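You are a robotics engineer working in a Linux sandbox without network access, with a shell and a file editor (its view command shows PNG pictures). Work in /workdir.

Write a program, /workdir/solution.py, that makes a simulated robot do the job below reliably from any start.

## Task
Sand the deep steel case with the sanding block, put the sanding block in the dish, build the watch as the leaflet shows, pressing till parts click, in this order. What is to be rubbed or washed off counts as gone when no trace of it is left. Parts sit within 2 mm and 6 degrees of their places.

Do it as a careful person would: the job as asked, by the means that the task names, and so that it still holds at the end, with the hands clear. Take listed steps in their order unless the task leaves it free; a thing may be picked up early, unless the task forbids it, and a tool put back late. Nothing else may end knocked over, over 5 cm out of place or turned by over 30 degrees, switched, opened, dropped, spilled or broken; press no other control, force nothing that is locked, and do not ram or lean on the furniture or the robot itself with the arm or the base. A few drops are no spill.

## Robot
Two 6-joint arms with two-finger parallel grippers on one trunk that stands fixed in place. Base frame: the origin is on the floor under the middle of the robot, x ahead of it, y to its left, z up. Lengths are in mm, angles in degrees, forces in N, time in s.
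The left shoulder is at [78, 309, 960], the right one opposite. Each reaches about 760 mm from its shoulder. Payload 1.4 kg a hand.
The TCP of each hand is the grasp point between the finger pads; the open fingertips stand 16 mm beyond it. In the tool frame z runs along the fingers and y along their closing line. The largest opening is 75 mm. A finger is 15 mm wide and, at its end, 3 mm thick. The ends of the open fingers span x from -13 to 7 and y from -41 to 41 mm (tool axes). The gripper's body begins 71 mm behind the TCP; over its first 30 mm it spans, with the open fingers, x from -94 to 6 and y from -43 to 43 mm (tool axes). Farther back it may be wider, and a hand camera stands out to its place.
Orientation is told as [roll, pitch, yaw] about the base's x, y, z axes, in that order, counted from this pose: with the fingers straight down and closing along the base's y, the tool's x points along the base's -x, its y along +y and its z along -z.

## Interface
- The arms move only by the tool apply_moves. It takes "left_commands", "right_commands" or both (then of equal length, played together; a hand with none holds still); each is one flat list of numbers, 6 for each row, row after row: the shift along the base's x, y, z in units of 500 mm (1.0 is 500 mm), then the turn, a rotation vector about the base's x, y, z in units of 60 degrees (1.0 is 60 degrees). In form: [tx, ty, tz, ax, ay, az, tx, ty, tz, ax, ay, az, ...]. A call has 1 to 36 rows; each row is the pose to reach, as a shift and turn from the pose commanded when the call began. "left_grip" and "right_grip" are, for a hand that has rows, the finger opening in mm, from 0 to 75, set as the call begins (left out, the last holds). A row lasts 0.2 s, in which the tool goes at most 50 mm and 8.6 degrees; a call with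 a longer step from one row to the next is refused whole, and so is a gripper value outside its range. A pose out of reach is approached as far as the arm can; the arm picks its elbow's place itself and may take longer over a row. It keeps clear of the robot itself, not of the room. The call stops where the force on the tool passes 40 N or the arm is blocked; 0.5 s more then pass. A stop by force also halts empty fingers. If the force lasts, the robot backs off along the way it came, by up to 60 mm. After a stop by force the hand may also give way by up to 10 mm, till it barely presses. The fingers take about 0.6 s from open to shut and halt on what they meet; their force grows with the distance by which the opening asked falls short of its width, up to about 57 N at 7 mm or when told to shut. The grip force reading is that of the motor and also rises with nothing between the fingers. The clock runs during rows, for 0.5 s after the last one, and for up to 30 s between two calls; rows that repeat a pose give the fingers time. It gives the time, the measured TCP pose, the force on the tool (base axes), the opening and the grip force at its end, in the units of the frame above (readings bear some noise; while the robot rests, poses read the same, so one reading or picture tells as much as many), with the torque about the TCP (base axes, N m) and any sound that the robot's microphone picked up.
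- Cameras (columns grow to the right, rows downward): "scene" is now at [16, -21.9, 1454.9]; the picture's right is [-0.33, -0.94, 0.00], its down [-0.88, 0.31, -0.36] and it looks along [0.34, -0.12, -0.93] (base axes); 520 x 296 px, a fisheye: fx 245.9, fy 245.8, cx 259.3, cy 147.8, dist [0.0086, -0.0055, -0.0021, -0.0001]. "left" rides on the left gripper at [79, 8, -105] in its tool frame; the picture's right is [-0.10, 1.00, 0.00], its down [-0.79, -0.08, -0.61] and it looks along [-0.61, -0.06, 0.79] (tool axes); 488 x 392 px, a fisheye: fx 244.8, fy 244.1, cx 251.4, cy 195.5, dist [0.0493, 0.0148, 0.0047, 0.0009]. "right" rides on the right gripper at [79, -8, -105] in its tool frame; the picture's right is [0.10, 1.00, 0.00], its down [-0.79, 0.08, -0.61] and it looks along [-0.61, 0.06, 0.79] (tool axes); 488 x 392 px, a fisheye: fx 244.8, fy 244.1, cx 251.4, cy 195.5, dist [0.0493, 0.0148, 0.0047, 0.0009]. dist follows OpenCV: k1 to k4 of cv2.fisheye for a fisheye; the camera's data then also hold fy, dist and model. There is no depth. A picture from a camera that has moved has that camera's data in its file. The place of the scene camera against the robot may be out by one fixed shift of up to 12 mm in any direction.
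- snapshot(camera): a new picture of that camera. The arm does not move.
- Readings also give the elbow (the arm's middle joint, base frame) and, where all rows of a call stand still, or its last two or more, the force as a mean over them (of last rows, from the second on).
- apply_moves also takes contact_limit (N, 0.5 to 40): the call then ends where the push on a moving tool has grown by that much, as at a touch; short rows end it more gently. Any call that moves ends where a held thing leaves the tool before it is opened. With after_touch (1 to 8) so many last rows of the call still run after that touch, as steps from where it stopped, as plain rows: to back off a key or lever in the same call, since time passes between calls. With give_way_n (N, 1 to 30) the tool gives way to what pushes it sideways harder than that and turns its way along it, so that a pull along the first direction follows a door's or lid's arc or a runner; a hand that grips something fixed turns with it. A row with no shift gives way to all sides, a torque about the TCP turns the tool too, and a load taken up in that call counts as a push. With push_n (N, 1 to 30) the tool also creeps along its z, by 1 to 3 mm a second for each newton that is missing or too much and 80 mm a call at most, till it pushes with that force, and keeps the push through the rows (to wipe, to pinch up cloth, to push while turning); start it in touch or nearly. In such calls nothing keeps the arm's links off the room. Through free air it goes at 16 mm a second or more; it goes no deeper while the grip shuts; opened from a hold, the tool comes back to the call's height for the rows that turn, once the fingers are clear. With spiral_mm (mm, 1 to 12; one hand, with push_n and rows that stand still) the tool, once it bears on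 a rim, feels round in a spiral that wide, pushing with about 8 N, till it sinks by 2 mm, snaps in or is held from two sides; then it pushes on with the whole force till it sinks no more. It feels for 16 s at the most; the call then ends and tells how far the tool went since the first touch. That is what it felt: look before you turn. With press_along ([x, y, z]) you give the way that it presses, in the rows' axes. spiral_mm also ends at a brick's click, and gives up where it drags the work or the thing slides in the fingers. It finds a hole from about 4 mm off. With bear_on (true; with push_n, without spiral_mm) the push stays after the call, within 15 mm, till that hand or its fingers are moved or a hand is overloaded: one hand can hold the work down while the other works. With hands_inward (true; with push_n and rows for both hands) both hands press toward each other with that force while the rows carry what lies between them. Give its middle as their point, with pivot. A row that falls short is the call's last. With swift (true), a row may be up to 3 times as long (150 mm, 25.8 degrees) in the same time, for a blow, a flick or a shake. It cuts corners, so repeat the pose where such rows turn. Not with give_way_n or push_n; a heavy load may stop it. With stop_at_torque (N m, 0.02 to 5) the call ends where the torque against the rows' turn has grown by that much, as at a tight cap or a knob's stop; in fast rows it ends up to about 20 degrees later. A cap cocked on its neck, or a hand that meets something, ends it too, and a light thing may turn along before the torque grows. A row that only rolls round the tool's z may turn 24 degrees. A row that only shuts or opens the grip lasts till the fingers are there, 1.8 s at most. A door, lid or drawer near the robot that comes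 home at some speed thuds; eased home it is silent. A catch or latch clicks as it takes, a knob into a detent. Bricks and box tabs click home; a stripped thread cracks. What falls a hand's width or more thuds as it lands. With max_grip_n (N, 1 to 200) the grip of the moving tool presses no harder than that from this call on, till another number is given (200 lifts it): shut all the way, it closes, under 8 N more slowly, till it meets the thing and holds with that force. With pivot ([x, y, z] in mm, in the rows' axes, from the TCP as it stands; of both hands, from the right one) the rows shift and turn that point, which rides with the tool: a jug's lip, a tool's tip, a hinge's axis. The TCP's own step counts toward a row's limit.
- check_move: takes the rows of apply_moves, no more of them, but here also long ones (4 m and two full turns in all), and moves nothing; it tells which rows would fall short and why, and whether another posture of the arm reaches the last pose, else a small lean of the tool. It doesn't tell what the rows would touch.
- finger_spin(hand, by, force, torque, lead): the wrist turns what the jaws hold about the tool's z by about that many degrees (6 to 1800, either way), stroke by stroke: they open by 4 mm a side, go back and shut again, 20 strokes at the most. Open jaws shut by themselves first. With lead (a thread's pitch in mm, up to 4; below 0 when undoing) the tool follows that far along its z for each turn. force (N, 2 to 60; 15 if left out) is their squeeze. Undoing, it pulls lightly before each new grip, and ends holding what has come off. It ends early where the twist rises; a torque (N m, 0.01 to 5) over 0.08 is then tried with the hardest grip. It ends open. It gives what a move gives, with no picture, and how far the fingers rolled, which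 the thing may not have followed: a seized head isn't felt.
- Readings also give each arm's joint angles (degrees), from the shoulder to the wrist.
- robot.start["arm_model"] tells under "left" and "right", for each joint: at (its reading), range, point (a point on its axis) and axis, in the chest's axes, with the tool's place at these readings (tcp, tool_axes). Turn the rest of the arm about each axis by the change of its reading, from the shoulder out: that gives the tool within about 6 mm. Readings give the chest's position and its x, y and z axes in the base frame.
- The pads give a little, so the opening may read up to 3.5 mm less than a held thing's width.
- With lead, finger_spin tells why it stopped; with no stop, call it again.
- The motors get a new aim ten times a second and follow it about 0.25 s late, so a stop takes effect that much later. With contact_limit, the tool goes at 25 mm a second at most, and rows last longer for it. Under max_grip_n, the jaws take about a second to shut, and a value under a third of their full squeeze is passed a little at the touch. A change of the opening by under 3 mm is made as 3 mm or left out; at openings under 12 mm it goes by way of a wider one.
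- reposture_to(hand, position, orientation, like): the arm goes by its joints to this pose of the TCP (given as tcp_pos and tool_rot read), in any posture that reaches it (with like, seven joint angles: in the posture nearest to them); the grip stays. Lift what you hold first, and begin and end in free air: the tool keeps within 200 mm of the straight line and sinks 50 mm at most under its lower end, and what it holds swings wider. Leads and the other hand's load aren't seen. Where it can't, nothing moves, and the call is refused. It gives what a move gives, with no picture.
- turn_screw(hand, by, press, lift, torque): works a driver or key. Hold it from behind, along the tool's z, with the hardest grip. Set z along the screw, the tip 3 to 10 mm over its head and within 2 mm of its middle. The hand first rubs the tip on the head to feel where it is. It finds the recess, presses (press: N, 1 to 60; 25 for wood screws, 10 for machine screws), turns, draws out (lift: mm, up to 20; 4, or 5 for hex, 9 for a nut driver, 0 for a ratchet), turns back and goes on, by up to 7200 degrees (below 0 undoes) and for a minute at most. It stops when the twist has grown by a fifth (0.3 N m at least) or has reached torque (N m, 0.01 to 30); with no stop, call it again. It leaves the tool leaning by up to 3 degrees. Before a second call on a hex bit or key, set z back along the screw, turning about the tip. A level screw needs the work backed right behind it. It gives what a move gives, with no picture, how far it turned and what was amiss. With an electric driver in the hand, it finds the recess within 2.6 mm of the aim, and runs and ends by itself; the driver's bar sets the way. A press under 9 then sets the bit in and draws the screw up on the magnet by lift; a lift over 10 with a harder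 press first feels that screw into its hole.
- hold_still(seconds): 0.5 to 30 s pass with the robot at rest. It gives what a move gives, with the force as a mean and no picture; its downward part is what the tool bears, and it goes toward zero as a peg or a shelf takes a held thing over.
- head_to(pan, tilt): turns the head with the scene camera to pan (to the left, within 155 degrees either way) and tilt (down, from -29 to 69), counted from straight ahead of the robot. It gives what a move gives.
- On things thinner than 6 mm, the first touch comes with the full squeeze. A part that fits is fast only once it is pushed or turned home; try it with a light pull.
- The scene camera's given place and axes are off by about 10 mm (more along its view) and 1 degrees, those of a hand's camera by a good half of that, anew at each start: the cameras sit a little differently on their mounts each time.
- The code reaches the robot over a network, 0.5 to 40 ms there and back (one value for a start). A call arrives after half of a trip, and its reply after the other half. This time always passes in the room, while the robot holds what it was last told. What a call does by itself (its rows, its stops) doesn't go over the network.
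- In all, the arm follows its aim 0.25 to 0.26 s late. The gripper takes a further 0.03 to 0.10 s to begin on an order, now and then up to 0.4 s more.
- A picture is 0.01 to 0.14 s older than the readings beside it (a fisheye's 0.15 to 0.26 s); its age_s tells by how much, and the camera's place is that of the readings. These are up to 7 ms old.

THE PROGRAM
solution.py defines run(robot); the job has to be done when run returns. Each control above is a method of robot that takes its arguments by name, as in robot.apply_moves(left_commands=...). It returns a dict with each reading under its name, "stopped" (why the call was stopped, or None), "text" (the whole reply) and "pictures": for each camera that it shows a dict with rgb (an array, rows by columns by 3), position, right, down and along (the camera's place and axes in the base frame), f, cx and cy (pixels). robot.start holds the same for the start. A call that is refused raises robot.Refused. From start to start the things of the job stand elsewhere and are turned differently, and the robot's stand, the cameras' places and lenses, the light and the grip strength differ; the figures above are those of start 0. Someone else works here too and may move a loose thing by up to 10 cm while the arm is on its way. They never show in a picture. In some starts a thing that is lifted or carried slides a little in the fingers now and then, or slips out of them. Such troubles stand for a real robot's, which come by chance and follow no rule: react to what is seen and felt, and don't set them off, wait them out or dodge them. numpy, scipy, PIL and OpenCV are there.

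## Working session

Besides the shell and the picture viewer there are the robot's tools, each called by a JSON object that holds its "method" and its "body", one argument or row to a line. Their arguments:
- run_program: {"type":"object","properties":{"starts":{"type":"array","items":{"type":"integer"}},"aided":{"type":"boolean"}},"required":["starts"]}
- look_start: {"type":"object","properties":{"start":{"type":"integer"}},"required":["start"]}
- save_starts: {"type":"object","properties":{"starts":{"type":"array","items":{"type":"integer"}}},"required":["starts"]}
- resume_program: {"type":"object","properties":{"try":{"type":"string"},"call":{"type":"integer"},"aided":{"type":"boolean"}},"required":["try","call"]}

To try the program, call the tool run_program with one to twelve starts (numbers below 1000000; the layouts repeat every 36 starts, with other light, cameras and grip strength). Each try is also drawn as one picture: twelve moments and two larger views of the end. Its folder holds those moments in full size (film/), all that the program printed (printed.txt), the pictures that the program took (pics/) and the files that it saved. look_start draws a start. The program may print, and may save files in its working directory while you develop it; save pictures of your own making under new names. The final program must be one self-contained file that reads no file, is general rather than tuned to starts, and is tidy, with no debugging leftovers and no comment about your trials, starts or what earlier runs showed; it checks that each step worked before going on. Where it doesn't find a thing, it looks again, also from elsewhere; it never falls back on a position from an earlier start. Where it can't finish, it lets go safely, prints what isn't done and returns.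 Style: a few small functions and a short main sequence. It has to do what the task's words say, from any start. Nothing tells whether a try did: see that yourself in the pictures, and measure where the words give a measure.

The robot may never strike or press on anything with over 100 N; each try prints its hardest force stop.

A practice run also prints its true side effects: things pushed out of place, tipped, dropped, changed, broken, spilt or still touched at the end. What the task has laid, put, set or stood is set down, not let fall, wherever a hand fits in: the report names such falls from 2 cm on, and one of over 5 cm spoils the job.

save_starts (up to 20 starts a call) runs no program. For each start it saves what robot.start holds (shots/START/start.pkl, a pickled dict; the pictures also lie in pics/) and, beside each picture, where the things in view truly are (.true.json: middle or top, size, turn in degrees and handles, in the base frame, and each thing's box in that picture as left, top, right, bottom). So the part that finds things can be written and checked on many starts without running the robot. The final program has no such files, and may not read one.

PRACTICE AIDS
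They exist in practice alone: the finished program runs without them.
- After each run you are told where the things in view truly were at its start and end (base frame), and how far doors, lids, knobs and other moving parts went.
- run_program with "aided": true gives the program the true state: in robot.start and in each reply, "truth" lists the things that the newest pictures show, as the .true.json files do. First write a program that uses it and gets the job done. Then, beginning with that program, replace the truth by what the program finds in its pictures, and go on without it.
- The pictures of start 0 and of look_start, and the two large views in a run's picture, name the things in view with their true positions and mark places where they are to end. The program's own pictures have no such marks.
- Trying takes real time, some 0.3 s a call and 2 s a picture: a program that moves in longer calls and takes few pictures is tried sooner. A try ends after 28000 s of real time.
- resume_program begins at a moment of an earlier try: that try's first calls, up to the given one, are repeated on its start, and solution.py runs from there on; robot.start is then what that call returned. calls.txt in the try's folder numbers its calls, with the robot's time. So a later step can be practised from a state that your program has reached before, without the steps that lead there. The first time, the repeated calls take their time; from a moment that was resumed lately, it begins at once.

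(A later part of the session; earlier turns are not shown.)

```bash
cd /workdir; cat src/10_geometry.py src/20_shapes.py src/25_things.py
```

```text
"""Sands the watch case, puts the sanding block in the dish and builds the watch."""
from functools import cached_property
from typing import NamedTuple

import cv2
import numpy as np
from numpy.linalg import inv, norm
from scipy.ndimage import gaussian_filter1d
from scipy.optimize import linprog
from scipy.signal import fftconvolve
from scipy.spatial.transform import Rotation

# ------------------------------------------------------------------ frames (4x4; mm and degrees)

UP = np.array([0.0, 0.0, 1.0])
FINGERS_DOWN = np.diag([-1.0, 1.0, -1.0])
TABLE = 740.0  # the level that each arm's readings are tied to when it looks at the holder


class Trouble(Exception):
    """A step did not work."""


def frame(rot=np.eye(3), pos=(0, 0, 0)):
    pose = np.eye(4)
    pose[:3, :3], pose[:3, 3] = rot, pos
    return pose


def turn(vector):
    return Rotation.from_rotvec(vector, degrees=True).as_matrix()


def turn_of(pose):
    return Rotation.from_matrix(pose[..., :3, :3]).as_rotvec(degrees=True)


def at(x=0.0, y=0.0, z=0.0, yaw=0.0):
    return frame(turn([0, 0, yaw]), (x, y, z))


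def yaw_of(pose):
    """Taken from the y axis, so that a tool's yaw does not depend on its lean."""
    return np.degrees(np.arctan2(-pose[..., 0, 1], pose[..., 1, 1]))


def tilt_of(pose):
    return np.degrees(np.arccos(np.clip(pose[2, 2], -1, 1)))


def levelled(pose, z=None):
    return at(pose[0, 3], pose[1, 3], pose[2, 3] if z is None else z, yaw_of(pose))


def carry(pose, points):
    return np.asarray(points, float) @ pose[:3, :3].T + pose[:3, 3]


def wrap(angle):
    return (angle + 180) % 360 - 180


def apart(a, b):
    """Distance of two frames, seen from above."""
    return norm(a[:2, 3] - b[:2, 3])


def between(start, end, share):
    return frame(turn(share * turn_of(end @ inv(start))) @ start[:3, :3],
                 start[:3, 3] + share * (end[:3, 3] - start[:3, 3]))


def polar(radius, angle):
    return radius * np.array([np.cos(np.radians(angle)), np.sin(np.radians(angle))])


def rect(x0, x1, y0, y1):
    return np.array([[x0, y0], [x1, y0], [x1, y1], [x0, y1]], float)


def rounded(half_x, half_y, radius, steps=5):
    angles = np.radians([90 * (corner + share) for corner in range(4) for share in np.linspace(0, 1, steps)])
    centres = np.repeat([[1, 1], [-1, 1], [-1, -1], [1, -1]], steps, 0) * [half_x - radius, half_y - radius]
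    return centres + radius * np.c_[np.cos(angles), np.sin(angles)]


def disc(radius, x=0.0, y=0.0, sides=48):
    angles = np.arange(sides) * 2 * np.pi / sides
    return [x, y] + radius / np.cos(np.pi / sides) * np.c_[np.cos(angles), np.sin(angles)]


# ------------------------------------------------------------------ shapes

# How the colour changes from outside an edge to inside it
YELLOW, WOOD, BLUE, WHITE = (.5, .5, -1), (.7, 0, -.7), (-.8, 0, .4), (0, .2, .6)
LIGHT, DARK, PLATE, LEATHER = (.33, .33, .33), (-.33, -.33, -.33), (0, 0, -1), (.7, -1, -.1)
STEEL, LUG, CHINA, GOLD, EITHER = (-.5, -.5, 1), (-.3, -.3, 1), (.7, .2, -.3), (.6, .4, -.2), (0, 0, 0)
VEIL = (130, 135, 130)  # not a change, but the colour that the glass draws its background to


def prism_edges(outline, foot, top, rim=None, crease=None, base=None, gap=2.5):
    """Samples of a prism's top outline, of its top edges seen from the front and of its foot.

    Each row holds a point, its tangent, two normals (the edge shows where just one of them faces
    the camera), the way out and the colour change.
    """
    rows = []
    for start, end in zip(outline, np.roll(outline, -1, 0)):
        along = np.r_[(end - start) / norm(end - start), 0]
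        out = np.cross(along, UP)
        count = max(1, round(norm(end - start) / gap))
        for share in (np.arange(count) + .5) / count:
            point = start + share * (end - start)
            kinds = ((top, UP, out, out + UP, rim), (top, UP, -out, out, crease), (foot, out, -UP, out - UP, base))
            rows += [[*point, z, *along, *one, *other, *way, *colour]
                     for z, one, other, way, colour in kinds if colour]
    return np.reshape(rows, (-1, 18))


def flat_edges(outline, z, colour, gap=2.5):
    """Samples of an outline that is drawn on a level face."""
    return prism_edges(outline, z, z, colour, colour, gap=gap)


def line_edges(start, end, z, colour, half_width=.7):
    """Samples of both sides of a thin line on a level face."""
    side = np.subtract(end, start)[::-1] * [1, -1] * half_width / norm(np.subtract(end, start))
    return flat_edges(np.array([start + side, end + side, end - side, start - side]), z, colour, 2)


class Prism:
    """A convex solid, given by its outline (counterclockwise) and heights, and the edges it shows."""

    def __init__(self, outline, foot, top, *colours, **options):
        self.edges = prism_edges(outline, foot, top, *colours, **options)
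        self.corners = np.array([[*point, z] for point in outline for z in (foot, top)])
        out = (np.roll(outline, -1, 0) - outline) @ [[0, -1], [1, 0]]
        out /= norm(out, axis=1)[:, None]
        self.normals = np.vstack([UP, -UP, np.c_[out, np.zeros(len(out))]])
        self.offsets = np.r_[top, -foot, (out * outline).sum(1)]

    def hides(self, points, eye, grow):
        """Which points have this solid between them and the eye."""
        height = points @ self.normals.T - self.offsets - grow
        rate = (eye - points) @ self.normals.T
        cross = -height / np.where(abs(rate) < 1e-9, 1e-9, rate)
        enter = np.where(rate < 0, cross, 0).max(1, initial=0)
        return enter < np.where(rate >= 0, cross, 1).min(1, initial=1)


def spots(outline, gap=5):
    """Points along an outline."""
    return prism_edges(outline, 0, 0, EITHER, gap=gap)[:, :2]


class Thing:
    """A rigid thing. Its frame lies in its foot; pose is None until it is found.

    It is searched at these yaws by its looks, which are (material, outline) pairs at the given height,
    and by the outlines around it, which are free of the first of those materials.
    """

    def __init__(self, name, solids, marks=(), looks=(), around=(), height=0.0, yaws=(0,), levels=(0,)):
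        self.name, self.solids = name, solids
        self.edges = np.vstack([solid.edges for solid in solids] + list(marks))
        self.corners = np.reshape([corner for solid in solids for corner in solid.corners], (-1, 3))
        self.looks = [(material, spots(outline), True) for material, outline in looks]
        self.looks += [(looks[0][0], spots(outline), False) for outline in around]
        self.height, self.yaws, self.levels = height, yaws, levels
        self.centre = (self.corners.min(0, initial=99) + self.corners.max(0, initial=-99)) / 2
        self.pose = None

    @property
    def middle(self):
        return carry(self.pose, self.centre)

    def covers(self, points):
        """Which points lie in its bounding box or just over it."""
        return (abs(carry(inv(self.pose), points) - self.centre) < np.ptp(self.corners, axis=0) / 2 + (0, 0, 8)).all(1)


class Part(Thing):
    """A thing to be gripped, with this width and force, at one of its grips (frames for the fingertips).

    The fingers may sink so far below a grip. A part of the watch has a seat on the case. It is let go
    by drop above that, and comes down from so far aside (along its x) as it needs to clear the bezel.
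    """

    def __init__(self, *shape, width, grips, force=15, sink=0.0, seat=None, drop=0.0, aside=0.0, **search):
        super().__init__(*shape, **search)
        self.width, self.grips, self.force, self.sink = width, grips, force, sink
        self.seat, self.drop, self.aside = seat, drop, aside


CASE_FOOT = 21.7  # how high the holder bears the case
FLOOR, RIM = 2.8, 11.3  # heights in the case
DISH_FLOOR = 4
HALF_TURN, FULL_TURN = range(0, 180, 6), range(0, 360, 6)


def side_grips(height, places):
    return [at(x, 0, height, yaw) for x in places for yaw in (0, 180)]


def mirrored(half):
    return np.array([(x, -y) for x, y in half] + [(x, y) for x, y in half[::-1] if y], float)


def make_holder():
    """The holder has the case's middle as its origin; x points to the crown and y to twelve o'clock."""
    return Thing("holder", [
        Prism(rect(-32.2, 30.4, -144.1, 104.5), 0, 6.8, PLATE, LIGHT, gap=4),
        Prism(rect(-24.8, 24.8, -22.7, 22.7), 6.8, 21.4, YELLOW, LIGHT, YELLOW),
        Prism(rect(-5.4, 5.4, -138.1, 98.2), 6.8, 21.6, YELLOW, LIGHT),
        *(Prism(disc(2.6, x, y, 8), 21.4, 28.5) for x in (-17.5, 17.5) for y in (-16.5, 16.5))],
        looks=[("yellow", rect(-2, 2, -130, -35)), ("yellow", rect(-2, 2, 35, 90))], around=[rect(-45, 18, -150, 110)],
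        height=19, yaws=range(-45, 46, 3))


def make_shelf():
    """The robot's own plate, on which its arms stand."""
    shelf = Thing("shelf", [Prism(rect(-100, 165, -420, 420), 0, 130)])
    shelf.pose = at(z=TABLE)
    return shelf


def make_case():
    ring = disc(1, sides=12)
    wall = [Prism(np.array([18.4 * a, 20.8 * a, 20.8 * b, 18.4 * b]), 0, RIM) for a, b in zip(ring, np.roll(ring, -1, 0))]
    lugs = [rect(*sorted((10.9 * x, 13.6 * x)), *sorted((17 * y, 29.6 * y))) for x in (1, -1) for y in (1, -1)]
    return Thing("case", [Prism(disc(19, sides=12), 0, FLOOR), *wall, Prism(rect(21, 26.5, -2.5, 2.5), 2, 7),
                          *(Prism(lug, 1, 5.4) for lug in lugs)],
                 [prism_edges(disc(21.4), 2.4, 9.3, None, None, STEEL), *(flat_edges(lug, 5.4, LUG, 1.3) for lug in lugs)])


def make_trays():
    board = Thing("parts board", [Prism(rect(-67.6, 67.6, -60, 60), 0, 7.6, WOOD, LIGHT, gap=3),
                                  *(Prism(disc(14, x, y, 16), 7.6, 17) for x in (-35, 35) for y in (-28, 28))],
                  looks=[("wood", rect(-62, 62, -54, 54))], around=[rect(-76, 76, -69, 69)], height=7, yaws=HALF_TURN)
    rest = Thing("strap rest", [Prism(rect(-59.7, 59.7, -44.7, 44.7), 0, 8.5, WOOD, LIGHT, gap=3),
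                                *(Prism(rect(x - 3, x + 3, -38, 38), 8.5, 17) for x in (-34, 0, 34))],
                 looks=[("wood", rect(-54, 54, -39, 39))], around=[rect(-68, 68, -54, 54)], height=8, yaws=HALF_TURN)
    walls = [rect(-45, 45, y, y + 4) for y in (-40, 36)] + [rect(x, x + 4, -40, 40) for x in (-45, 41)]
    dish = Thing("dish", [Prism(rounded(44, 39, 17), 0, DISH_FLOOR), *(Prism(wall, DISH_FLOOR, 14) for wall in walls)],
                 [prism_edges(rounded(44.8, 39.4, 17), 0, 15.4, CHINA)],
                 [("white", rounded(39, 34, 14))], [rounded(56, 51, 24)], 13, HALF_TURN)
    return board, rest, dish


def make_block():
    return Part("sanding block", [Prism(rect(-21.3, 21.3, -12.3, 12.3), 0, 22, PLATE)],
                [flat_edges(rect(-17.3, 17.3, -6.8, 6.8), 22, YELLOW, 1.5)],
                [("yellow", rect(-14, 14, -4, 4)), ("dark", rect(-20, 20, -11, 11))], [rect(-23, 23, -13, 13)],
                22, HALF_TURN, width=24.5, grips=side_grips(6, [0]), force=200)


def make_round_parts():
    def part(name, solids, marks, looks, height, width, grip, seat, drop):
        return Part(name, solids, marks, *looks, height=height, levels=(0, 17), width=width,
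                    grips=[at(z=grip, yaw=yaw) for yaw in range(0, 360, 15)], seat=at(z=seat), drop=drop)

    hands = [line_edges(polar(3, angle), polar(length, angle), 6.8, LIGHT, 1) for length, angle in ((14, 30), (9.5, 145))]
    numerals = [line_edges(middle - (0, 1.9), middle + (0, 1.9), 6.35, LIGHT, 1.2)
                for middle in (polar(12.8, 90 - 30 * hour) for hour in (1, 3, 4, 5, 6, 7, 8, 9))]
    face = [("blue", disc(16, sides=16))], [disc(23.5, sides=16)]
    return (part("movement ring", [Prism(disc(18.7), 0, 4.1, WHITE, WHITE)],
                 [flat_edges(disc(14.35)[::-1], 4.1, WHITE)], [], 4, 36.5, .8, FLOOR, 9.5),
            part("dial", [Prism(disc(18.05), 5.2, 6.35, BLUE, BLUE), Prism(disc(13, sides=16), 0, 5.2)],
                 hands + numerals, face, 6, 36, 2.8, FLOOR, 7.2),
            part("glass", [Prism(disc(20.28), 1.4, 3.7, VEIL, None, VEIL)], [], [], 3, 39, .8, RIM, 2),
            part("bezel", [Prism(disc(22.7), 0, 6.3, EITHER)],
                 [flat_edges(disc(18.75)[::-1], 6.8, GOLD)], [], 6, 45.5, 2.2, RIM - .5, 4))


def make_straps():
    """A strap has the end that goes between the lugs as its origin, and x along it."""
    def strap(name, half, seam, marks, places, side):
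        length = half[-1][0]
        stitches = [line_edges((6, 8.8 * y), (seam[0], seam[1] * y), 3.8, LIGHT) for y in (1, -1)]
        looks = [("leather", rect(x - 12, x + 12, -4, 4)) for x in (length / 2, 16, length - 18)]
        around = [rect(-7, length + 7, -16, 16), rect(-12, -6, -6, 6), rect(length + 6, length + 12, -6, 6)]
        return Part(name, [Prism(mirrored(half), 0, 3.8, LEATHER, None, LEATHER, gap=2)], stitches + marks, looks, around, 3,
                    FULL_TURN, (0, 17), width=20, grips=side_grips(1.5, places), force=9, sink=6,
                    seat=at(0, 24 * side, 0, 90 * side), drop=5.5, aside=7)

    buckle = [line_edges(start, end, 3.2, EITHER) for start, end in
              (((72, 11), (84, 11)), ((72, -11), (84, -11)), ((73, 0), (83, 0)), ((84.2, -11), (84.2, 11)))]
    tail = [(0, 10.75), (100.4, 10.25), (106.7, 7.9), (111.4, 5.1), (114, 0)]
    return (strap("buckle strap", [(0, 10.8), (72.2, 10.1)], (56, 8.3), buckle, range(6, 72, 8), 1),
            strap("tail strap", tail, (100, 8.15), [], range(10, 100, 12), -1))
```

```bash
cd /workdir; cat src/30_view.py src/35_search.py
```

```text
# ------------------------------------------------------------------ pictures

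TABLE_COLOUR = np.array([130.0, 152.0, 182.0])  # pictures are balanced so that the table looks like this
# Each material's log(red / green), log(blue / green) and log(green), and how much these vary
MATERIALS = {"table": ((-.13, .16, 5.0), (.04, .05, .35)), "yellow": ((.02, -.7, 5.3), (.08, .2, .4)),
             "dark": ((-.03, .05, 4.4), (.04, .07, .3)), "wood": ((.14, -.19, 4.85), (.045, .055, .6)),
             "leather": ((.165, -.03, 4.3), (.05, .045, .35)), "white": ((-.03, .03, 5.45), (.04, .05, .2)),
             "blue": ((-.3, .45, 4.4), (.11, .13, .35)), "grey": ((.02, -.07, 5.0), (.04, .05, .15))}


def colour_balance(view):
    """The gain that gives the table, the bluest of the large things in view, its colour."""
    colours = view.picture["rgb"][view.hidden == 0] + 1.0
    colours = colours[colours.sum(1) > 200]
    blueness = (colours[:, 2] - colours[:, 0]) / colours.sum(1)
    return TABLE_COLOUR / np.median(colours[blueness > np.percentile(blueness, 85)], 0)


def camera_pose(picture):
    left, _, right = np.linalg.svd(np.array([picture["right"], picture["down"], picture["along"]]).T)
    return frame(left @ right, picture["position"])


class Fit(NamedTuple):
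    quality: float  # the share of the thing's edges that show at this pose
    pose: np.ndarray
    certainty: np.ndarray = None  # the inverse of the pose's covariance


def best_of(fits):
    return max(fits, key=lambda fit: fit.quality, default=Fit(0.0, None))


class View:
    """A fisheye picture with the camera's pose in the room."""

    def __init__(self, picture, pose, balance=1.0, angles=None):
        self.picture, self.pose, self.balance, self.angles = picture, pose, balance, angles
        self.things = []  # those that were seen in it
        self.hidden = (cv2.blur(picture["rgb"].max(2), (5, 5)) < 4).astype(np.uint8)
        self.hidden = cv2.dilate(self.hidden, np.ones((9, 9)))

    @cached_property
    def rgb(self):
        return (self.picture["rgb"] * self.balance).astype(np.float32)

    @cached_property
    def materials(self):
        """For each material, how likely each pixel is of it."""
        red, green, blue = np.log(cv2.GaussianBlur(self.rgb, (0, 0), .6) + 8).transpose(2, 0, 1)
        colour = np.dstack([red - green, blue - green, green])
        likeness = np.array([(1 + (((colour - mean) / spread) ** 2).sum(2) / 4) ** -3
                             for mean, spread in MATERIALS.values()], np.float32)
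        return dict(zip(MATERIALS, likeness / (likeness.sum(0) + .004)))

    def project(self, points):
        lens, local = self.picture, carry(inv(self.pose), points)
        radius = np.hypot(local[..., 0], local[..., 1]) + 1e-12
        angle = np.arctan2(radius, local[..., 2])
        scale = angle * np.polyval([*lens["dist"][::-1], 1], angle ** 2) / radius
        return local[..., :2] * scale[..., None] * [lens["f"], lens["fy"]] + [lens["cx"], lens["cy"]]

    def hide(self, corners):
        hull = cv2.convexHull(np.round(self.project(corners)).astype(np.int32))
        cv2.fillConvexPoly(self.hidden, hull, 1)
        cv2.polylines(self.hidden, [hull], True, 1, 4)

    def shows(self, pixels):
        column, row = np.moveaxis(np.round(pixels).astype(int), -1, 0)
        rows, columns = self.hidden.shape
        inside = (column > 3) & (column < columns - 4) & (row > 3) & (row < rows - 4)
        return inside & (self.hidden[row * inside, column * inside] == 0)

    def sharpness(self, points):
        """How many pixels a square millimetre of a level face covers there."""
        sight = self.pose[:3, 3] - points
        return self.shows(self.project(points)) * self.picture["f"] ** 2 * sight[..., 2] / norm(sight, axis=-1) ** 3

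    def sample(self, pixels, image=None):
        return cv2.remap(self.rgb if image is None else image, pixels.astype(np.float32), None, cv2.INTER_CUBIC,
                         borderMode=cv2.BORDER_REPLICATE)

    def visible_edges(self, thing, pose, others):
        """The thing's edge samples that the camera can see, and how many it could see at best."""
        eye = carry(inv(pose), self.pose[:3, 3])
        sight = thing.edges[:, :3] - eye
        edges = thing.edges[(thing.edges[:, 6:9] * sight).sum(1) * (thing.edges[:, 9:12] * sight).sum(1) < 0]
        for solid in thing.solids:
            edges = edges[~solid.hides(edges[:, :3], eye, -.4)]
        possible = len(edges)
        edges = edges[self.shows(self.project(carry(pose, edges[:, :3])))]
        for other in others:
            back = inv(other.pose)
            for solid in other.solids:
                edges = edges[~solid.hides(carry(back @ pose, edges[:, :3]), carry(back, self.pose[:3, 3]), -.3)]
        return edges, possible

    def contrasts(self, edges, pose, reach):
        """Each edge sample's pixel and normal, and how strongly the edge shows at steps along that normal."""
        points = carry(pose, edges[:, :3])
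        pixels = self.project(points)
        along, out = (self.project(points + .1 * edges[:, k:k + 3] @ pose[:3, :3].T) - pixels for k in (3, 12))
        along /= norm(along, axis=1)[:, None] + 1e-12
        normal = along[:, ::-1] * [1, -1]
        normal *= np.sign((out * normal).sum(1))[:, None]
        steps = np.arange(-reach - 2.5, reach + 2.6, .5)
        line = pixels[:, None] + steps[:, None] * normal[:, None]
        profile = np.mean([self.sample(line + side * along[:, None]) for side in (-1.3, 0, 1.3)], 0)
        colour, blur = edges[:, None, 15:], 1.0
        if colour.max() > 2:
            hue, light = colour - colour.mean(2, keepdims=True), profile.mean(2, keepdims=True)
            hue = hue - profile + light
            colour, blur = 2 * hue / (norm(hue, axis=2, keepdims=True) + 10) + np.interp(light, [55, 100], [.8, 0]), 2.0
        change = -2 * gaussian_filter1d(profile, blur, axis=1, order=1, mode="nearest")
        return pixels, normal, steps, np.where(colour.any(2), (change * colour).sum(2), norm(change, axis=2) / 1.7)

    def trace(self, edges, pose, reach):
        """Looks for each edge sample within so many pixels: gives its place, normal and strength."""
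        pixels, normal, steps, score = self.contrasts(edges, pose, reach)
        peaks = np.maximum(score, 0) * (score >= np.roll(score, 1, 1)) * (score > np.roll(score, -1, 1))
        best = 4 + np.argmax((np.sqrt(peaks) * np.exp(-.5 * (steps / reach) ** 2))[:, 4:-4], 1)
        rows = np.arange(len(best))
        before, peak, after = (score[rows, best + k] for k in (-1, 0, 1))
        fine = np.clip(.5 * (before - after) / np.minimum(before - 2 * peak + after, -1e-6), -1, 1)
        return pixels + (steps[best] + .5 * fine)[:, None] * normal, normal, peaks[rows, best]

    def vote(self, thing, guess, span, others=()):
        """Shifts and turns a guess in its own plane, by up to span (mm, mm, degrees), to where most edges show."""
        edges, _ = self.visible_edges(thing, guess, others)
        if len(edges) < 6:
            return guess
        pixels, normal, steps, score = self.contrasts(edges, guess, 16)
        centred = guess @ at(*thing.centre)
        rates = [((self.project(carry(centred @ at(*unit), edges[:, :3] - thing.centre)) - pixels) * normal).sum(1)
                 for unit in np.eye(4)[[0, 1, 3]]]
        moves = np.stack(np.meshgrid(*(np.arange(-most, most + .1, .5) for most in span)), -1).reshape(-1, 3)
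        index = np.clip(2 * (moves @ rates - steps[0]) + .5, 0, len(steps) - 1).astype(int)
        support = np.tanh(score.clip(0) / 8)[np.arange(len(edges)), index].sum(1)
        x, y, yaw = moves[np.argmax(support * (1 - .06 * ((moves / np.maximum(span, 1)) ** 2).sum(1)))]
        return centred @ at(x, y, 0, yaw) @ at(*-thing.centre)

    def fit(self, thing, guess, spread, reaches=(5, 3, 2, 2), others=()):
        """Fits the thing's edges; spread is the doubt of the guess (shifts, then turns, in its axes)."""
        state, doubt = np.zeros(6), np.array(spread, float) ** -2

        def pose(values):
            return guess @ frame(turn(values[3:]), values[:3])

        def misses(values):
            return ((self.project(carry(pose(values), edges[:, :3])) - pixels) * normal).sum(1)

        for reach in reaches:
            edges, possible = self.visible_edges(thing, pose(state), others)
            if len(edges) < 6:
                return Fit(0.0, guess, np.diag(doubt))
            pixels, normal, strength = self.trace(edges, pose(state), reach)
            for _ in range(4):
                miss = misses(state)
                slope = np.array([misses(state + 1e-3 * unit) - miss for unit in np.eye(6)]) * 1e3
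                weight = np.clip(strength / 8, 0, 1) ** 2 / (1 + (4 * miss / reach) ** 2) ** 2 * 4 / reach ** 2
                certainty = slope * weight @ slope.T + np.diag(doubt)
                state -= np.linalg.solve(certainty, slope @ (weight * miss) + doubt * state)
        found = (abs(misses(state)) < .8) & (strength > 3)
        return Fit(found.sum() / max(len(found), .35 * possible), pose(state), certainty)



# ------------------------------------------------------------------ searching

CELL = 2.0
GRID = np.stack(np.meshgrid(np.arange(100, 800, CELL), np.arange(-650, 550, CELL), indexing="ij"), -1)


def cells(points):
    """Indices of the map's cells under these points."""
    index = np.clip((points[..., :2] - GRID[0, 0]) / CELL + .5, 0, np.subtract(GRID.shape[:2], 1)).astype(int)
    return index[..., 0], index[..., 1]


def level(z):
    return np.dstack([GRID, np.full(GRID.shape[:2], z)])


def agreement(thing, shares):
    """How well the shares of the materials along a thing's outlines agree with its looks."""
    return np.prod([share if wanted else (1 - share) ** 2 for (*_, wanted), share in zip(thing.looks, shares)], 0)


def by_colours(view, thing, pixels, clear):
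    """Rows of x, y, yaw and how well the colours there agree with the thing's looks; pixels are those of the map."""
    maps = {material: np.where(clear, view.sample(pixels, view.materials[material]), .3) for material, *_ in thing.looks}
    material, points, _ = thing.looks[0]
    starts = GRID[maps[material] > .5]
    starts, found = starts[::len(starts) // 2500 + 1], []
    for yaw in thing.yaws:
        spin = turn([0, 0, yaw])[:2, :2].T
        origins = starts - points[0] @ spin
        shares = [maps[material][cells(origins[:, None] + spots @ spin)].mean(1) for material, spots, _ in thing.looks]
        found.append(np.c_[origins, np.full(len(origins), yaw), agreement(thing, shares)])
    return np.vstack(found)


def by_roundness(view, thing, pixels, clear):
    """The same for a round part that shines or is clear: how well the edges there follow its outline."""
    picture = cv2.GaussianBlur(view.sample(pixels), (0, 0), .6)
    picture -= .85 * picture.mean(2, keepdims=True)
    slope = np.gradient(picture, axis=0) + 1j * np.gradient(picture, axis=1)
    offsets = CELL * (np.arange(-14, 15)[:, None] + 1j * np.arange(-14, 15))
    band = np.exp(-(abs(offsets) - thing.width / 2) ** 2 / 4)
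    scores = fftconvolve(clear * (slope ** 2).sum(2) / ((abs(slope) ** 2).sum(2) + 1.5),
                         band / band.sum() * np.exp(-2j * np.angle(offsets)), "same").real
    return np.dstack([GRID, 0 * scores, scores])[scores > .3]


def likely_poses(view, thing, z):
    """A few poses at this height where the view looks most like the thing."""
    points, best = level(z + thing.height), []
    found = (by_colours if thing.looks else by_roundness)(view, thing, view.project(points), view.sharpness(points) > .15)
    while len(best) < 6 and found[:, 3].max(initial=0) > .12:
        x, y, yaw, score = found[found[:, 3].argmax()]
        best.append(Fit(score * min(view.sharpness(np.array([[x, y, z]]))[0], 1) ** .3, at(x, y, z, yaw)))
        found = found[(norm(found[:, :2] - [x, y], axis=1) > 12) | (abs(wrap(found[:, 2] - yaw)) > 40)]
    return best


def height_map(things):
    """How high these things stand over the table."""
    heights = np.zeros(GRID.shape[:2], np.float32)
    solids = [carry(thing.pose, solid.corners) for thing in things for solid in thing.solids]
    for corners in sorted(solids, key=lambda corners: corners[:, 2].mean()):
        outline = np.round((corners[:, 1::-1] - GRID[0, 0, ::-1]) / CELL * 16).astype(np.int32)
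        cv2.fillConvexPoly(heights, cv2.convexHull(outline), max(corners[1::2, 2].mean() - TABLE, 1), shift=4)
    return heights


def resting(thing, pose, heights):
    """The pose in which the thing rests on these heights, under or over its given one."""
    middle = thing.edges[:, :2].mean(0)
    sole = np.vstack([(thing.edges[:, :2] - middle) * share for share in (.5, .95)])
    centre = levelled(pose @ at(*middle), TABLE)
    under = heights[cells(carry(centre, np.c_[sole, 0 * sole[:, 0]]))]
    rise_x, rise_y, z = linprog([0, 0, 1], -np.c_[sole, np.ones(len(sole))], -under, bounds=[(-.6, .6)] * 2 + [(0, 99)]).x
    return centre @ frame(turn(np.degrees(np.arctan([rise_y, -rise_x, 0]))), z * UP) @ at(*-middle)


def likeness(view, thing, pose):
    """How well the colours at this pose agree with the thing's looks; what is hidden counts half in its favour."""
    shares = []
    for material, points, wanted in thing.looks:
        pixels = view.project(carry(pose, np.c_[points, np.full(len(points), thing.height)]))
        seen = view.sample(pixels[None], view.materials[material])[0, view.shows(pixels)].clip(0, 1)
        shares.append((seen.sum() + (.7 if wanted else .1)) / (len(seen) + 1))
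    return np.sqrt(agreement(thing, shares))


def turned_to_twelve(view, pose):
    """The dial's pose with y toward twelve o'clock, from its hands at ten past ten and its ring of numerals."""
    def brightness(marks):
        radius, angle, z = np.transpose(marks)
        angles = np.radians(yaws[:, None] + angle)
        pixels = view.project(carry(pose, np.dstack([radius * np.cos(angles), radius * np.sin(angles), z + 0 * angles])))
        shown = view.shows(pixels)
        return (view.sample(pixels)[..., 0] * shown).sum(1) / np.maximum(shown.sum(1), 1)

    yaws = np.arange(0, 360, .5)
    hands = brightness([(radius, angle, 6.8) for radius in range(3, 10) for angle in (30, 145)])
    numerals = brightness([(radius, angle, 6.35) for radius in (11.7, 12.7, 13.7) for angle in range(0, 360, 30)])
    return pose @ at(yaw=yaws[np.argmax(gaussian_filter1d(hands + 3 * numerals, 4, mode="wrap"))])


def turned_to_lugs(view, case, pose):
    """The case's pose turned to where its lugs show best; this needs a view along them."""
    def contrast(yaw):
        outside, inside = (view.sample(view.project(carry(pose @ at(yaw=yaw), lugs[:, :3] + side * lugs[:, 12:15]))[None])[0]
                           for side in (.6, -.6))
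        change = ((inside - outside) * LUG).sum(1)
        return (change / np.sqrt(abs(change) + 4)).sum()

    lugs = view.visible_edges(case, pose, ())[0]
    lugs = lugs[norm(lugs[:, :2], axis=1) > 23] * np.r_[np.ones(14), 0, np.ones(3)]
    if len(lugs) < 10:
        return pose
    yaws = np.arange(-12, 12.1, .5)
    return pose @ at(yaw=yaws[np.argmax(gaussian_filter1d([contrast(yaw) for yaw in yaws], 2))])
```

```bash
cd /workdir; cat src/40_arm.py src/50_bench.py
```

```text
# ------------------------------------------------------------------ the arms

JOINTS = [0, 1, 3, 4, 5, 6]  # the third reading is no joint on these arms
STIFFNESS = np.array([80, 80, 80, 10, 10, 10.0])  # N m a radian
SAG = np.array([0, -.18, .12, -.39, 0, 0])  # degrees that a joint gives for each mm that a degree lifts the tool
DRIFT = np.diag([.1, .1, .1, .2, .2, .2, .3, .3, .3]) ** 2  # how much an arm's errors may change from look to look
TIP = (0, 0, 17)  # between the fingertips
CRUISE = TABLE + 46  # nothing but the leaflets stands this high


def fingertips(yaw, lean):
    """The tool's pose with its fingertips' lowest corner at the origin; lean points them away from the camera."""
    corner, inset = np.interp(lean, [-8, 8], [-5.5, 6.5]), np.interp(lean, [-25, -8, 8, 30], [-1, -3, 3, 1.5])
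    tool = frame(turn([0, -lean, 0]) @ FINGERS_DOWN) @ at(-corner, 0, -17)
    return at(yaw=yaw) @ at(-inset) @ tool


def finger_outline(width):
    """The fingers' outline as the hand camera sees it, in the tool's frame."""
    rows, sight = [], np.array([-.5, 0, .86])
    lines = (((6.5, 2.62, 16), (6.5, 7.39, -10.86), (0, 1, 0), 12), ((6.5, .3, 16), (6.5, 2.3, 16), (0, 0, 1), 4),
             ((6.5, 7.39, -10.86), (6.65, 15.12, -30), (0, 1, 0), 20), ((6.5, 0, 16), (-5.57, 0, 16), (0, -1, 0), 5),
             ((-5.57, 0, 16), (-30, .68, -12), (0, -1, 0), 20))
    for side in ([1, 1, 1], [1, -1, 1]):
        for start, end, out, count in lines:
            start, end = (np.add(point, [0, width / 2, 0]) * side for point in (start, end))
            rows += [[*(start + share * (end - start)), *(end - start) / norm(end - start), *sight, *-sight,
                      *np.multiply(out, side), *DARK] for share in (np.arange(count) + .5) / count]
    return Thing("fingers", [], [np.array(rows)])


def hand_hulls(width):
    """Corners of the convex pieces of the hand: two for each finger, the body and the camera."""
    tip = [(x, y, 16) for x in (6.5, -5.6) for y in (0, 2.6)]
    middle = [(x, y, -11) for x in (6.5, -30) for y in (0, 7.4)]
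    root = [(7, 0, -56), (7, 27, -56), (-60, 0, -40), (-60, 20, -50)]
    fingers = [np.add(piece, [0, width / 2, 0]) * [1, side, 1]
               for side in (1, -1) for piece in (tip + middle, middle + root)]
    body = [(x, y, z) for x in (-94, -45, 8) for y in (-66, 0, 66) for z in (-60, -100)]
    camera = [(x, y, z) for x in (65, 101) for y in (-28, 28) for z in (-92, -125)]
    return [*fingers, np.array(body, float), np.array(camera, float)]


class Chain:
    """An arm's kinematics; each method takes any number of poses at once."""

    def __init__(self, model, chest):
        self.home, self.limits = np.array(model["at"])[JOINTS], np.array(model["range"])[JOINTS]
        self.axes = np.array(model["axis"])[JOINTS]
        self.axes /= norm(self.axes, axis=1)[:, None]
        self.points = np.array(model["point"])[JOINTS] + chest
        left, _, right = np.linalg.svd(np.array(model["tool_axes"]).T)
        self.tool = frame(left @ right, np.add(model["tcp"], chest))

    def forward(self, angles):
        """The tool's pose and how it changes with each joint (mm and degrees a degree)."""
        pose = np.broadcast_to(np.eye(4), (*angles.shape[:-1], 4, 4))
        axes, points = [], []
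        for k, (axis, point) in enumerate(zip(self.axes, self.points)):
            axes.append(pose[..., :3, :3] @ axis)
            points.append(pose[..., :3, :3] @ point + pose[..., :3, 3])
            cross = np.zeros((4, 4))
            cross[:3, :3], cross[:3, 3] = np.cross(np.eye(3), axis), np.cross(point, axis)
            angle = np.radians(angles[..., k] - self.home[k])[..., None, None]
            pose = pose @ (np.eye(4) + np.sin(angle) * cross + (1 - np.cos(angle)) * cross @ cross)
        pose = pose @ self.tool
        rates = [np.concatenate([np.radians(np.cross(axis, pose[..., :3, 3] - point)), axis], -1)
                 for axis, point in zip(axes, points)]
        return pose, np.stack(rates, -1)

    def bearing(self, pose):
        return np.degrees(np.arctan2(pose[..., 1, 3] - self.points[0, 1], pose[..., 0, 3] - self.points[0, 0]))

    def solve(self, pose):
        """Joint angles for a pose; far beyond the limits where it is out of reach."""
        swing = self.bearing(pose) - self.bearing(self.tool)
        angles = np.broadcast_to([0, 50, 60, 60, 90, 0.0], (*pose.shape[:-2], 6)).copy()
        angles[..., 0] = wrap(self.home[0] + swing * self.axes[0, 2])
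        angles[..., 5] = wrap(self.home[5] + (yaw_of(pose) - yaw_of(self.tool) - swing) * self.axes[5, 2])
        for _ in range(14):
            now, rates = self.forward(angles)
            miss = np.concatenate([pose[..., :3, 3] - now[..., :3, 3], turn_of(pose @ inv(now))], -1)
            step = np.linalg.solve(rates + 1e-9 * np.eye(6), miss[..., None])[..., 0]
            angles += step * 20 / np.maximum(abs(step).max(-1, keepdims=True), 20)
        return np.where(abs(miss).max(-1, keepdims=True) < .05, angles, 999)

    def room(self, angles):
        """Degrees to the nearest limit or to a nearly straight elbow."""
        return np.minimum(angles - self.limits[:, 0] - [0, 0, 10, 0, 0, 0], self.limits[:, 1] - angles).min(-1)


class Arm:
    """One arm. Its joints are read with offsets and its place with a shift; looks at known things tell both."""

    def __init__(self, robot, side):
        self.robot, self.side = robot, side
        self.chain = Chain(robot.start["arm_model"][side], np.array(robot.start["chest position"]))
        self.errors = np.array([0, -2.1, 1.2, .8, 0, 0, 6, 0, -3])
        self.doubt = np.diag([1.5, .7, .7, 2.5, 2.5, 3, 20, 20, 10]) ** 2
        self.balance, self.tied, self.clicks = 1.0, False, 0
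        self.lags = []  # by how much the tool trailed its aim when it came down here
        self.shunned = []  # tool poses at which something went wrong
        self.load = self.held = None  # the thing in the fingers, and its pose in the tool's frame
        self.note(robot.start)
        self.aim = self.read
        self.mount = self.find_mount(robot.start["pictures"][side])

    def find_mount(self, picture):
        """Where the camera truly sits on the hand, from the outline of the fingers."""
        given = inv(self.read) @ camera_pose(picture)
        view, fingers = View(picture, given), finger_outline(self.width)
        return inv(best_of(view.fit(fingers, at(*shift), (4, 4, 4, .5, .5, .5), (16, 12, 8, 5, 3, 2))
                           for shift in (np.zeros(3), *6 * np.eye(3), *-6 * np.eye(3))).pose) @ given

    def note(self, reply):
        rot = Rotation.from_euler("xyz", reply[self.side + "_tool_rot"], degrees=True).as_matrix()
        self.read = frame(rot @ FINGERS_DOWN, reply[self.side + "_tcp_pos"])
        self.angles = self.chain.solve(self.read)
        if self.angles[0] == 999:
            self.angles = np.array(reply[self.side + "_joint angles"])[JOINTS]
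        self.width = reply[self.side + "_grip_width"]
        self.clicks += sum(line.count("snap") for line in reply["text"].splitlines() if line.startswith("heard"))

    def sag(self, angles):
        return SAG * self.chain.forward(angles)[1][..., 2, :]

    def truly(self, angles, errors):
        """Where the tool truly is at these readings of the joints."""
        pose = self.chain.forward(angles + errors[..., :6] + self.sag(angles))[0]
        pose[..., :3, 3] += errors[..., 6:]
        return pose

    def joints(self, pose):
        """What the joints read when the tool truly is at this pose."""
        angles = self.chain.solve(at(*-self.errors[6:]) @ pose) - self.errors[:6]
        return angles - self.sag(angles - self.sag(angles))

    @property
    def pose(self):
        return self.truly(self.angles, self.errors)

    def look(self):
        self.note(self.robot.hold_still(seconds=.6))  # a picture is older than the readings
        picture = self.robot.snapshot(camera=self.side)["pictures"][self.side]
        view = View(picture, self.pose @ self.mount, self.balance, self.angles)
        for hull in hand_hulls(self.width)[:-1]:
            view.hide(carry(self.pose, hull))
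        return view

    def anchor(self, view, seen, known):
        """Learns from the fit of a fixed thing that is seen elsewhere than it is known to be."""
        trials = self.errors + 1e-2 * np.vstack([np.zeros(9), np.eye(9)])
        gaps = inv(known) @ self.truly(view.angles, trials) @ self.mount @ inv(view.pose) @ seen.pose
        misses = np.c_[gaps[:, :3, 3], turn_of(gaps)]
        rates, noise = (misses[1:] - misses[0]).T * 1e2, inv(seen.certainty)
        noise *= 4 + 150 * np.trace(noise[3:, 3:])
        self.doubt += DRIFT
        gain = self.doubt @ rates.T @ inv(rates @ self.doubt @ rates.T + noise)
        self.errors = self.errors - gain @ misses[0]
        self.doubt -= gain @ rates @ self.doubt
        view.pose = self.truly(view.angles, self.errors) @ self.mount

    def play(self, aims, step=45, opening=None, **options):
        """Commands these poses (as the motors read them) at up to step mm a row; tells whether all were run."""
        if opening is not None:
            options[self.side + "_grip"] = float(np.clip(opening, 0, 75))
        path = []
        for start, end in zip([self.aim, *aims], aims):
            count = int(max(norm(end[:3, 3] - start[:3, 3]) / step, norm(turn_of(end @ inv(start))) / 8)) + 1
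            path += [between(start, end, (k + 1) / count) for k in range(count)]
        for first in range(0, len(path), 36):
            rows = path[first:first + 36]
            options[self.side + "_commands"] = [
                float(number) for aim in rows
                for number in (*(aim[:3, 3] - self.aim[:3, 3]) / 500, *turn_of(aim @ inv(self.aim)) / 60)]
            reply = self.robot.apply_moves(**options)
            self.note(reply)
            stopped = reply["stopped"] or "out of reach" in reply["text"]
            self.aim = self.read if stopped else rows[-1]
            if self.load and self.width < self.load.width - 6:
                lost, self.load = self.load, None
                lost.pose = levelled(self.pose @ self.held, TABLE)
                raise Trouble(f"the {lost.name} slipped out")
            if stopped:
                return False
        return True

    def insist(self, went_well, pose, what_else):
        if not went_well:
            self.shunned.append(pose)
            raise Trouble(f"the {self.side} arm {what_else}")

    def rise(self, by, step=12, aside=0.0):
        return self.play([at(*by * UP + aside) @ self.aim] * 2, step)

    def grip(self, opening, rows=4, **options):
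        return self.play([self.aim] * rows, opening=opening, **options)

    def lowest(self, poses):
        """The height of the lowest point of the fingertips and the load, at these tool poses."""
        points = [TIP, *(carry(self.held, self.load.corners) if self.load else ())]
        return (poses[..., 2, :3] @ np.transpose(points)).min(-1) + poses[..., 2, 3]

    def travel(self, pose, opening=None):
        """Rises over the things on the table and swings by the joints to a pose, or to over it."""
        if self.lowest(self.pose) < CRUISE - 5:
            self.rise(CRUISE - self.lowest(self.pose))
        goal = self.joints(at(z=max(CRUISE - self.lowest(pose), 0)) @ pose)
        self.insist(self.chain.room(goal) > -8, pose, "can't reach")
        self.doubt += DRIFT * norm(goal - self.angles) / 20
        rows = int(1.6 * norm((goal - self.angles) / [3, 3, 3, 5, 5, 5])) + 2
        shares = np.sin(np.arange(rows + 1) / rows * np.pi / 2) ** 2
        path = self.chain.forward(self.angles + shares[:, None] * (goal - self.angles))[0]
        path[:, 2, 3] += np.interp(shares, [0, 1], self.lowest(path[[0, -1]])) - self.lowest(path)
        self.insist(self.play([*path[1:], path[-1]], opening=opening), pose, "was stopped on its way")
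        self.lags = []
        if norm(self.aim[:3, 3] - self.read[:3, 3]) > 7:
            self.aim = self.read

    def park(self):
        pose = at(260, 420 * np.sign(self.chain.points[0, 1]), TABLE + 180) @ fingertips(0, 0)
        if apart(self.pose, pose) > 40:
            self.travel(pose)

    def arrive(self, pose, aside=0.0):
        """Comes down on a pose with all joints moving, and makes up for the lag that they show on the way."""
        angles = self.joints(pose)
        self.insist(self.chain.room(angles) > -8, pose, "can't reach")
        starts = self.joints(np.array([frame(turn([*tilt, 0]) @ pose[:3, :3], pose[:3, 3] + 21 * UP + aside)
                                       for tilt in disc(4.4, sides=12)]))
        best = np.argmax(np.minimum(abs(starts - angles).min(1), self.chain.room(starts) + 3))
        self.insist(self.chain.room(starts[best]) > -8, pose, "can't reach")
        start, end = self.chain.forward(np.array([starts[best], angles]))[0]
        self.insist(self.play([start] * 2, 8), pose, "was stopped")
        for share in (.35, .65):
            self.play([between(start, end, share)] * 2, 4)
            self.lags.append([*(self.aim - self.read)[:3, 3], *turn_of(self.aim @ inv(self.read))])
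        lag = np.mean(self.lags[-6:], 0)
        self.play([frame(turn(lag[3:]) @ end[:3, :3], end[:3, 3] + lag[:3])] * 2, 3)

    def straining(self, angles, force, point):
        """The aim at which the soft joints, held at these angles, put just this force on a point of the tool."""
        pose, rates = self.chain.forward(angles)
        moment = np.cross(pose[..., :3, :3] @ point, force)
        torques = (np.concatenate([np.degrees(force), moment], -1)[..., None] * rates).sum(-2)
        return self.chain.forward(angles + np.degrees(torques / 1000 / STIFFNESS))[0]


# ------------------------------------------------------------------ what lies where

FOUND = .45  # the score from which a thing counts as seen


class Bench:
    """The arms, the things and the bare places of the table."""

    def __init__(self, robot):
        self.arms = [Arm(robot, side) for side in ("left", "right")]
        self.holder, self.case, self.block = make_holder(), make_case(), make_block()
        self.board, self.rest, self.dish = self.trays = make_trays()
        self.ring, self.dial, self.glass, self.bezel = self.round_parts = make_round_parts()
        self.buckle, self.tail = self.straps = make_straps()
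        self.parts = [self.block, self.tail, self.buckle, self.dial, self.ring, self.bezel, self.glass]  # not yet fitted
        self.things = [make_shelf(), self.holder, self.case, *self.loose]
        self.bare = np.zeros(GRID.shape[:2], np.uint8)
        self.active = None

    @property
    def loose(self):
        return [*self.trays, *self.parts]

    @property
    def clicks(self):
        return sum(arm.clicks for arm in self.arms)

    def fitted(self, part):
        self.parts.remove(part)
        for arm in self.arms:
            arm.clicks = 0

    def use(self, arm):
        if arm is not self.active:
            self.arms[arm is self.arms[0]].park()
            self.active = arm

    def holding(self, thing):
        return next((arm for arm in self.arms if arm.load is thing), None)

    def others(self, thing):
        return [other for other in self.things if other is not thing and other.pose is not None]

    def look(self, arm):
        """Takes a picture and sets by it the arm's errors, its load, the things nearby and the bare places."""
        view = arm.look()
        if not arm.tied:
            arm.balance = view.balance = colour_balance(view)
        if arm.load:
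            arm.load.pose = arm.pose @ arm.held
        self.tie(arm, view)
        if arm.load:
            self.watch_load(view, arm)
        for thing in self.loose:
            if thing.pose is not None and thing is not arm.load and norm(thing.middle - arm.pose[:3, 3]) < 150:
                self.detect([view], thing, anywhere=False)
        if arm.tied:
            points = level(TABLE)
            bare = (view.sharpness(points) > .1) & (view.sample(view.project(points), view.materials["table"]) > .5)
            self.bare |= cv2.morphologyEx(bare.astype(np.uint8), cv2.MORPH_OPEN, np.ones((4, 4)))
        return view

    def tie(self, arm, view):
        """The holder is fixed, level and square to the table: it shows how the arm's readings are off."""
        def fit(guess):
            return view.fit(holder, guess, (10, 10, 10, 3, 3, 3), (14, 8, 5, 3, 2, 2), self.others(holder))

        holder = self.holder
        seen = fit(holder.pose) if arm.tied else best_of(fit(guess.pose) for guess in likely_poses(view, holder, TABLE))
        if .5 < seen.quality < .86:  # its long edges may fit though it lies farther along
            seen = best_of([seen, *(fit(seen.pose @ at(y=along)) for along in (-12, 12))])
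        if seen.quality < .62 or view.shows(view.project(carry(seen.pose, holder.edges[:, :3]))).mean() < .55:
            return
        if holder.pose is None:
            holder.pose = at(*seen.pose[:2, 3], TABLE, 15 * round(yaw_of(seen.pose) / 15))
            self.case.pose = holder.pose @ at(z=CASE_FOOT)
        arm.anchor(view, seen, holder.pose)
        arm.tied = True

    def seated(self, part, pose):
        gap = (inv(self.case.pose @ part.seat) @ pose)[:3, 3]
        return norm(gap[:2]) < 3 and abs(gap[2]) < 2

    def match(self, view, thing, guess, spread):
        """Fits a loose thing near a guess; the quality also tells how well it is seen and how its colours agree."""
        others = self.others(thing)
        guess = view.vote(thing, guess, (7, 7, 6 * (thing not in self.round_parts)), others)
        if thing is self.dial:
            guess = turned_to_twelve(view, guess)
        quality, pose, _ = view.fit(thing, guess, spread, (4, 3, 2, 2), others)
        core = carry(pose, (thing.edges[:, :3] + thing.centre) / 2)
        if thing in self.parts and any(other.covers(core).mean() > .7 for other in others if other in self.parts):
            return Fit(0.0, pose)
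        shown = np.clip(view.sharpness(carry(pose, thing.edges[:, :3])) / .8, 0, 1).mean()
        colours = .5 + likeness(view, thing, pose) / 2 if thing.looks else np.sqrt(quality)
        return Fit(quality * shown ** .3 * colours, pose)

    def fit(self, view, thing, guess, ground):
        """The same where it can rest: in its seat or on the ground, a map of heights."""
        if thing in self.trays:
            if np.mean(ground[cells(carry(guess, thing.edges[:, :3]))] > 0) > .3:
                return Fit(0.0, guess)
            return self.match(view, thing, guess, (6, 6, 4, 1.5, 1.5, 5))
        if thing.seat is not None and apart(self.case.pose @ thing.seat, guess) < 6:
            seat = self.case.pose @ thing.seat
            fit = self.match(view, thing, levelled(guess, seat[2, 3]), (3, 3, .3, .5, .5, 3))
            if fit.quality > FOUND and self.seated(thing, fit.pose):
                return fit
        on, beside = (resting(thing, guess, heights) for heights in (ground, cv2.erode(ground, np.ones((5, 5)))))
        height = .5 if self.board in view.things and on[2, 3] > TABLE + 10 and thing in self.round_parts else 1.5
        return best_of(self.match(view, thing, rest, (6, 6, height, 1, 1, 5) if tilt_of(rest) < 1 else (6, 6, 3, 4, 4, 5))
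                       for rest in [on, beside][:1 + (abs(on - beside).max() > .1)]
                       if abs(carry(rest, thing.centre) - carry(guess, thing.centre))[2] < 11)

    def detect(self, views, thing, anywhere=True):
        """Looks for a thing in these views, at its last place or anywhere around; tells whether it shows."""
        above = self.loose[self.loose.index(thing):] + [arm.load for arm in self.arms]
        ground = height_map([other for other in self.others(thing) if other not in above])
        guesses = [(view, fit) for view in views for z in thing.levels * anywhere
                   for fit in likely_poses(view, thing, TABLE + z)
                   if thing.pose is None or apart(fit.pose, thing.pose) < 230]
        guesses = [(view, fit.pose) for view, fit in sorted(guesses, key=lambda guess: -guess[1].quality)[:24]]
        best, seen_in = Fit(FOUND, None), None
        for view, guess in [(view, thing.pose) for view in views if thing.pose is not None] + guesses:
            quality, pose, _ = self.fit(view, thing, guess, ground)
            if quality and thing.pose is not None and abs(pose - thing.pose)[:3] @ (20, 0, 0, 1) @ (1, 1, 0) < 8:
                quality += .1  # it is most likely where it was
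            if quality > best.quality:
                best, seen_in = Fit(quality, pose), view
        if seen_in:
            thing.pose = best.pose
            seen_in.things.append(thing)
        return bool(seen_in)

    def watch_load(self, view, arm):
        """Measures how the thing sits in the fingers, where it may have slid."""
        thing = arm.load
        thing.pose = arm.pose @ arm.held
        others = self.others(thing)
        still = view.fit(thing, thing.pose, (.8, .8, .8, 1, 1, 1.5), (2, 2, 2), others)
        slid = view.fit(thing, view.vote(thing, thing.pose, (7, 7, 6), others), (2, 2, 2.5, 5, 5, 2), (5, 3, 2, 2), others)
        faint = thing is self.glass and apart(thing.pose, self.case.pose) < 40  # the case's rim looks much like it
        quality, pose, _ = slid if slid.quality > max(still.quality + (.3 if faint else .08), .5) else still
        if quality > .3:
            thing.pose, arm.held = pose, inv(arm.pose) @ pose

    def heights(self, skip):
        """Two maps of heights over the table: of the known things, and of what else may stand there."""
        hidden = (self.bare == 0) & (height_map(self.others(None)) == 0)
        depth = CELL * cv2.distanceTransform(hidden.astype(np.uint8), cv2.DIST_L2, 5).clip(0, 200)
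        behind = np.inf if self.holder.pose is None else self.holder.pose[0, 3] + 60
        unknown = np.clip(2.3 * (depth - 3), 0, np.where(GRID[..., 0] > behind, 270, 26))
        return height_map(self.others(skip)), unknown
```

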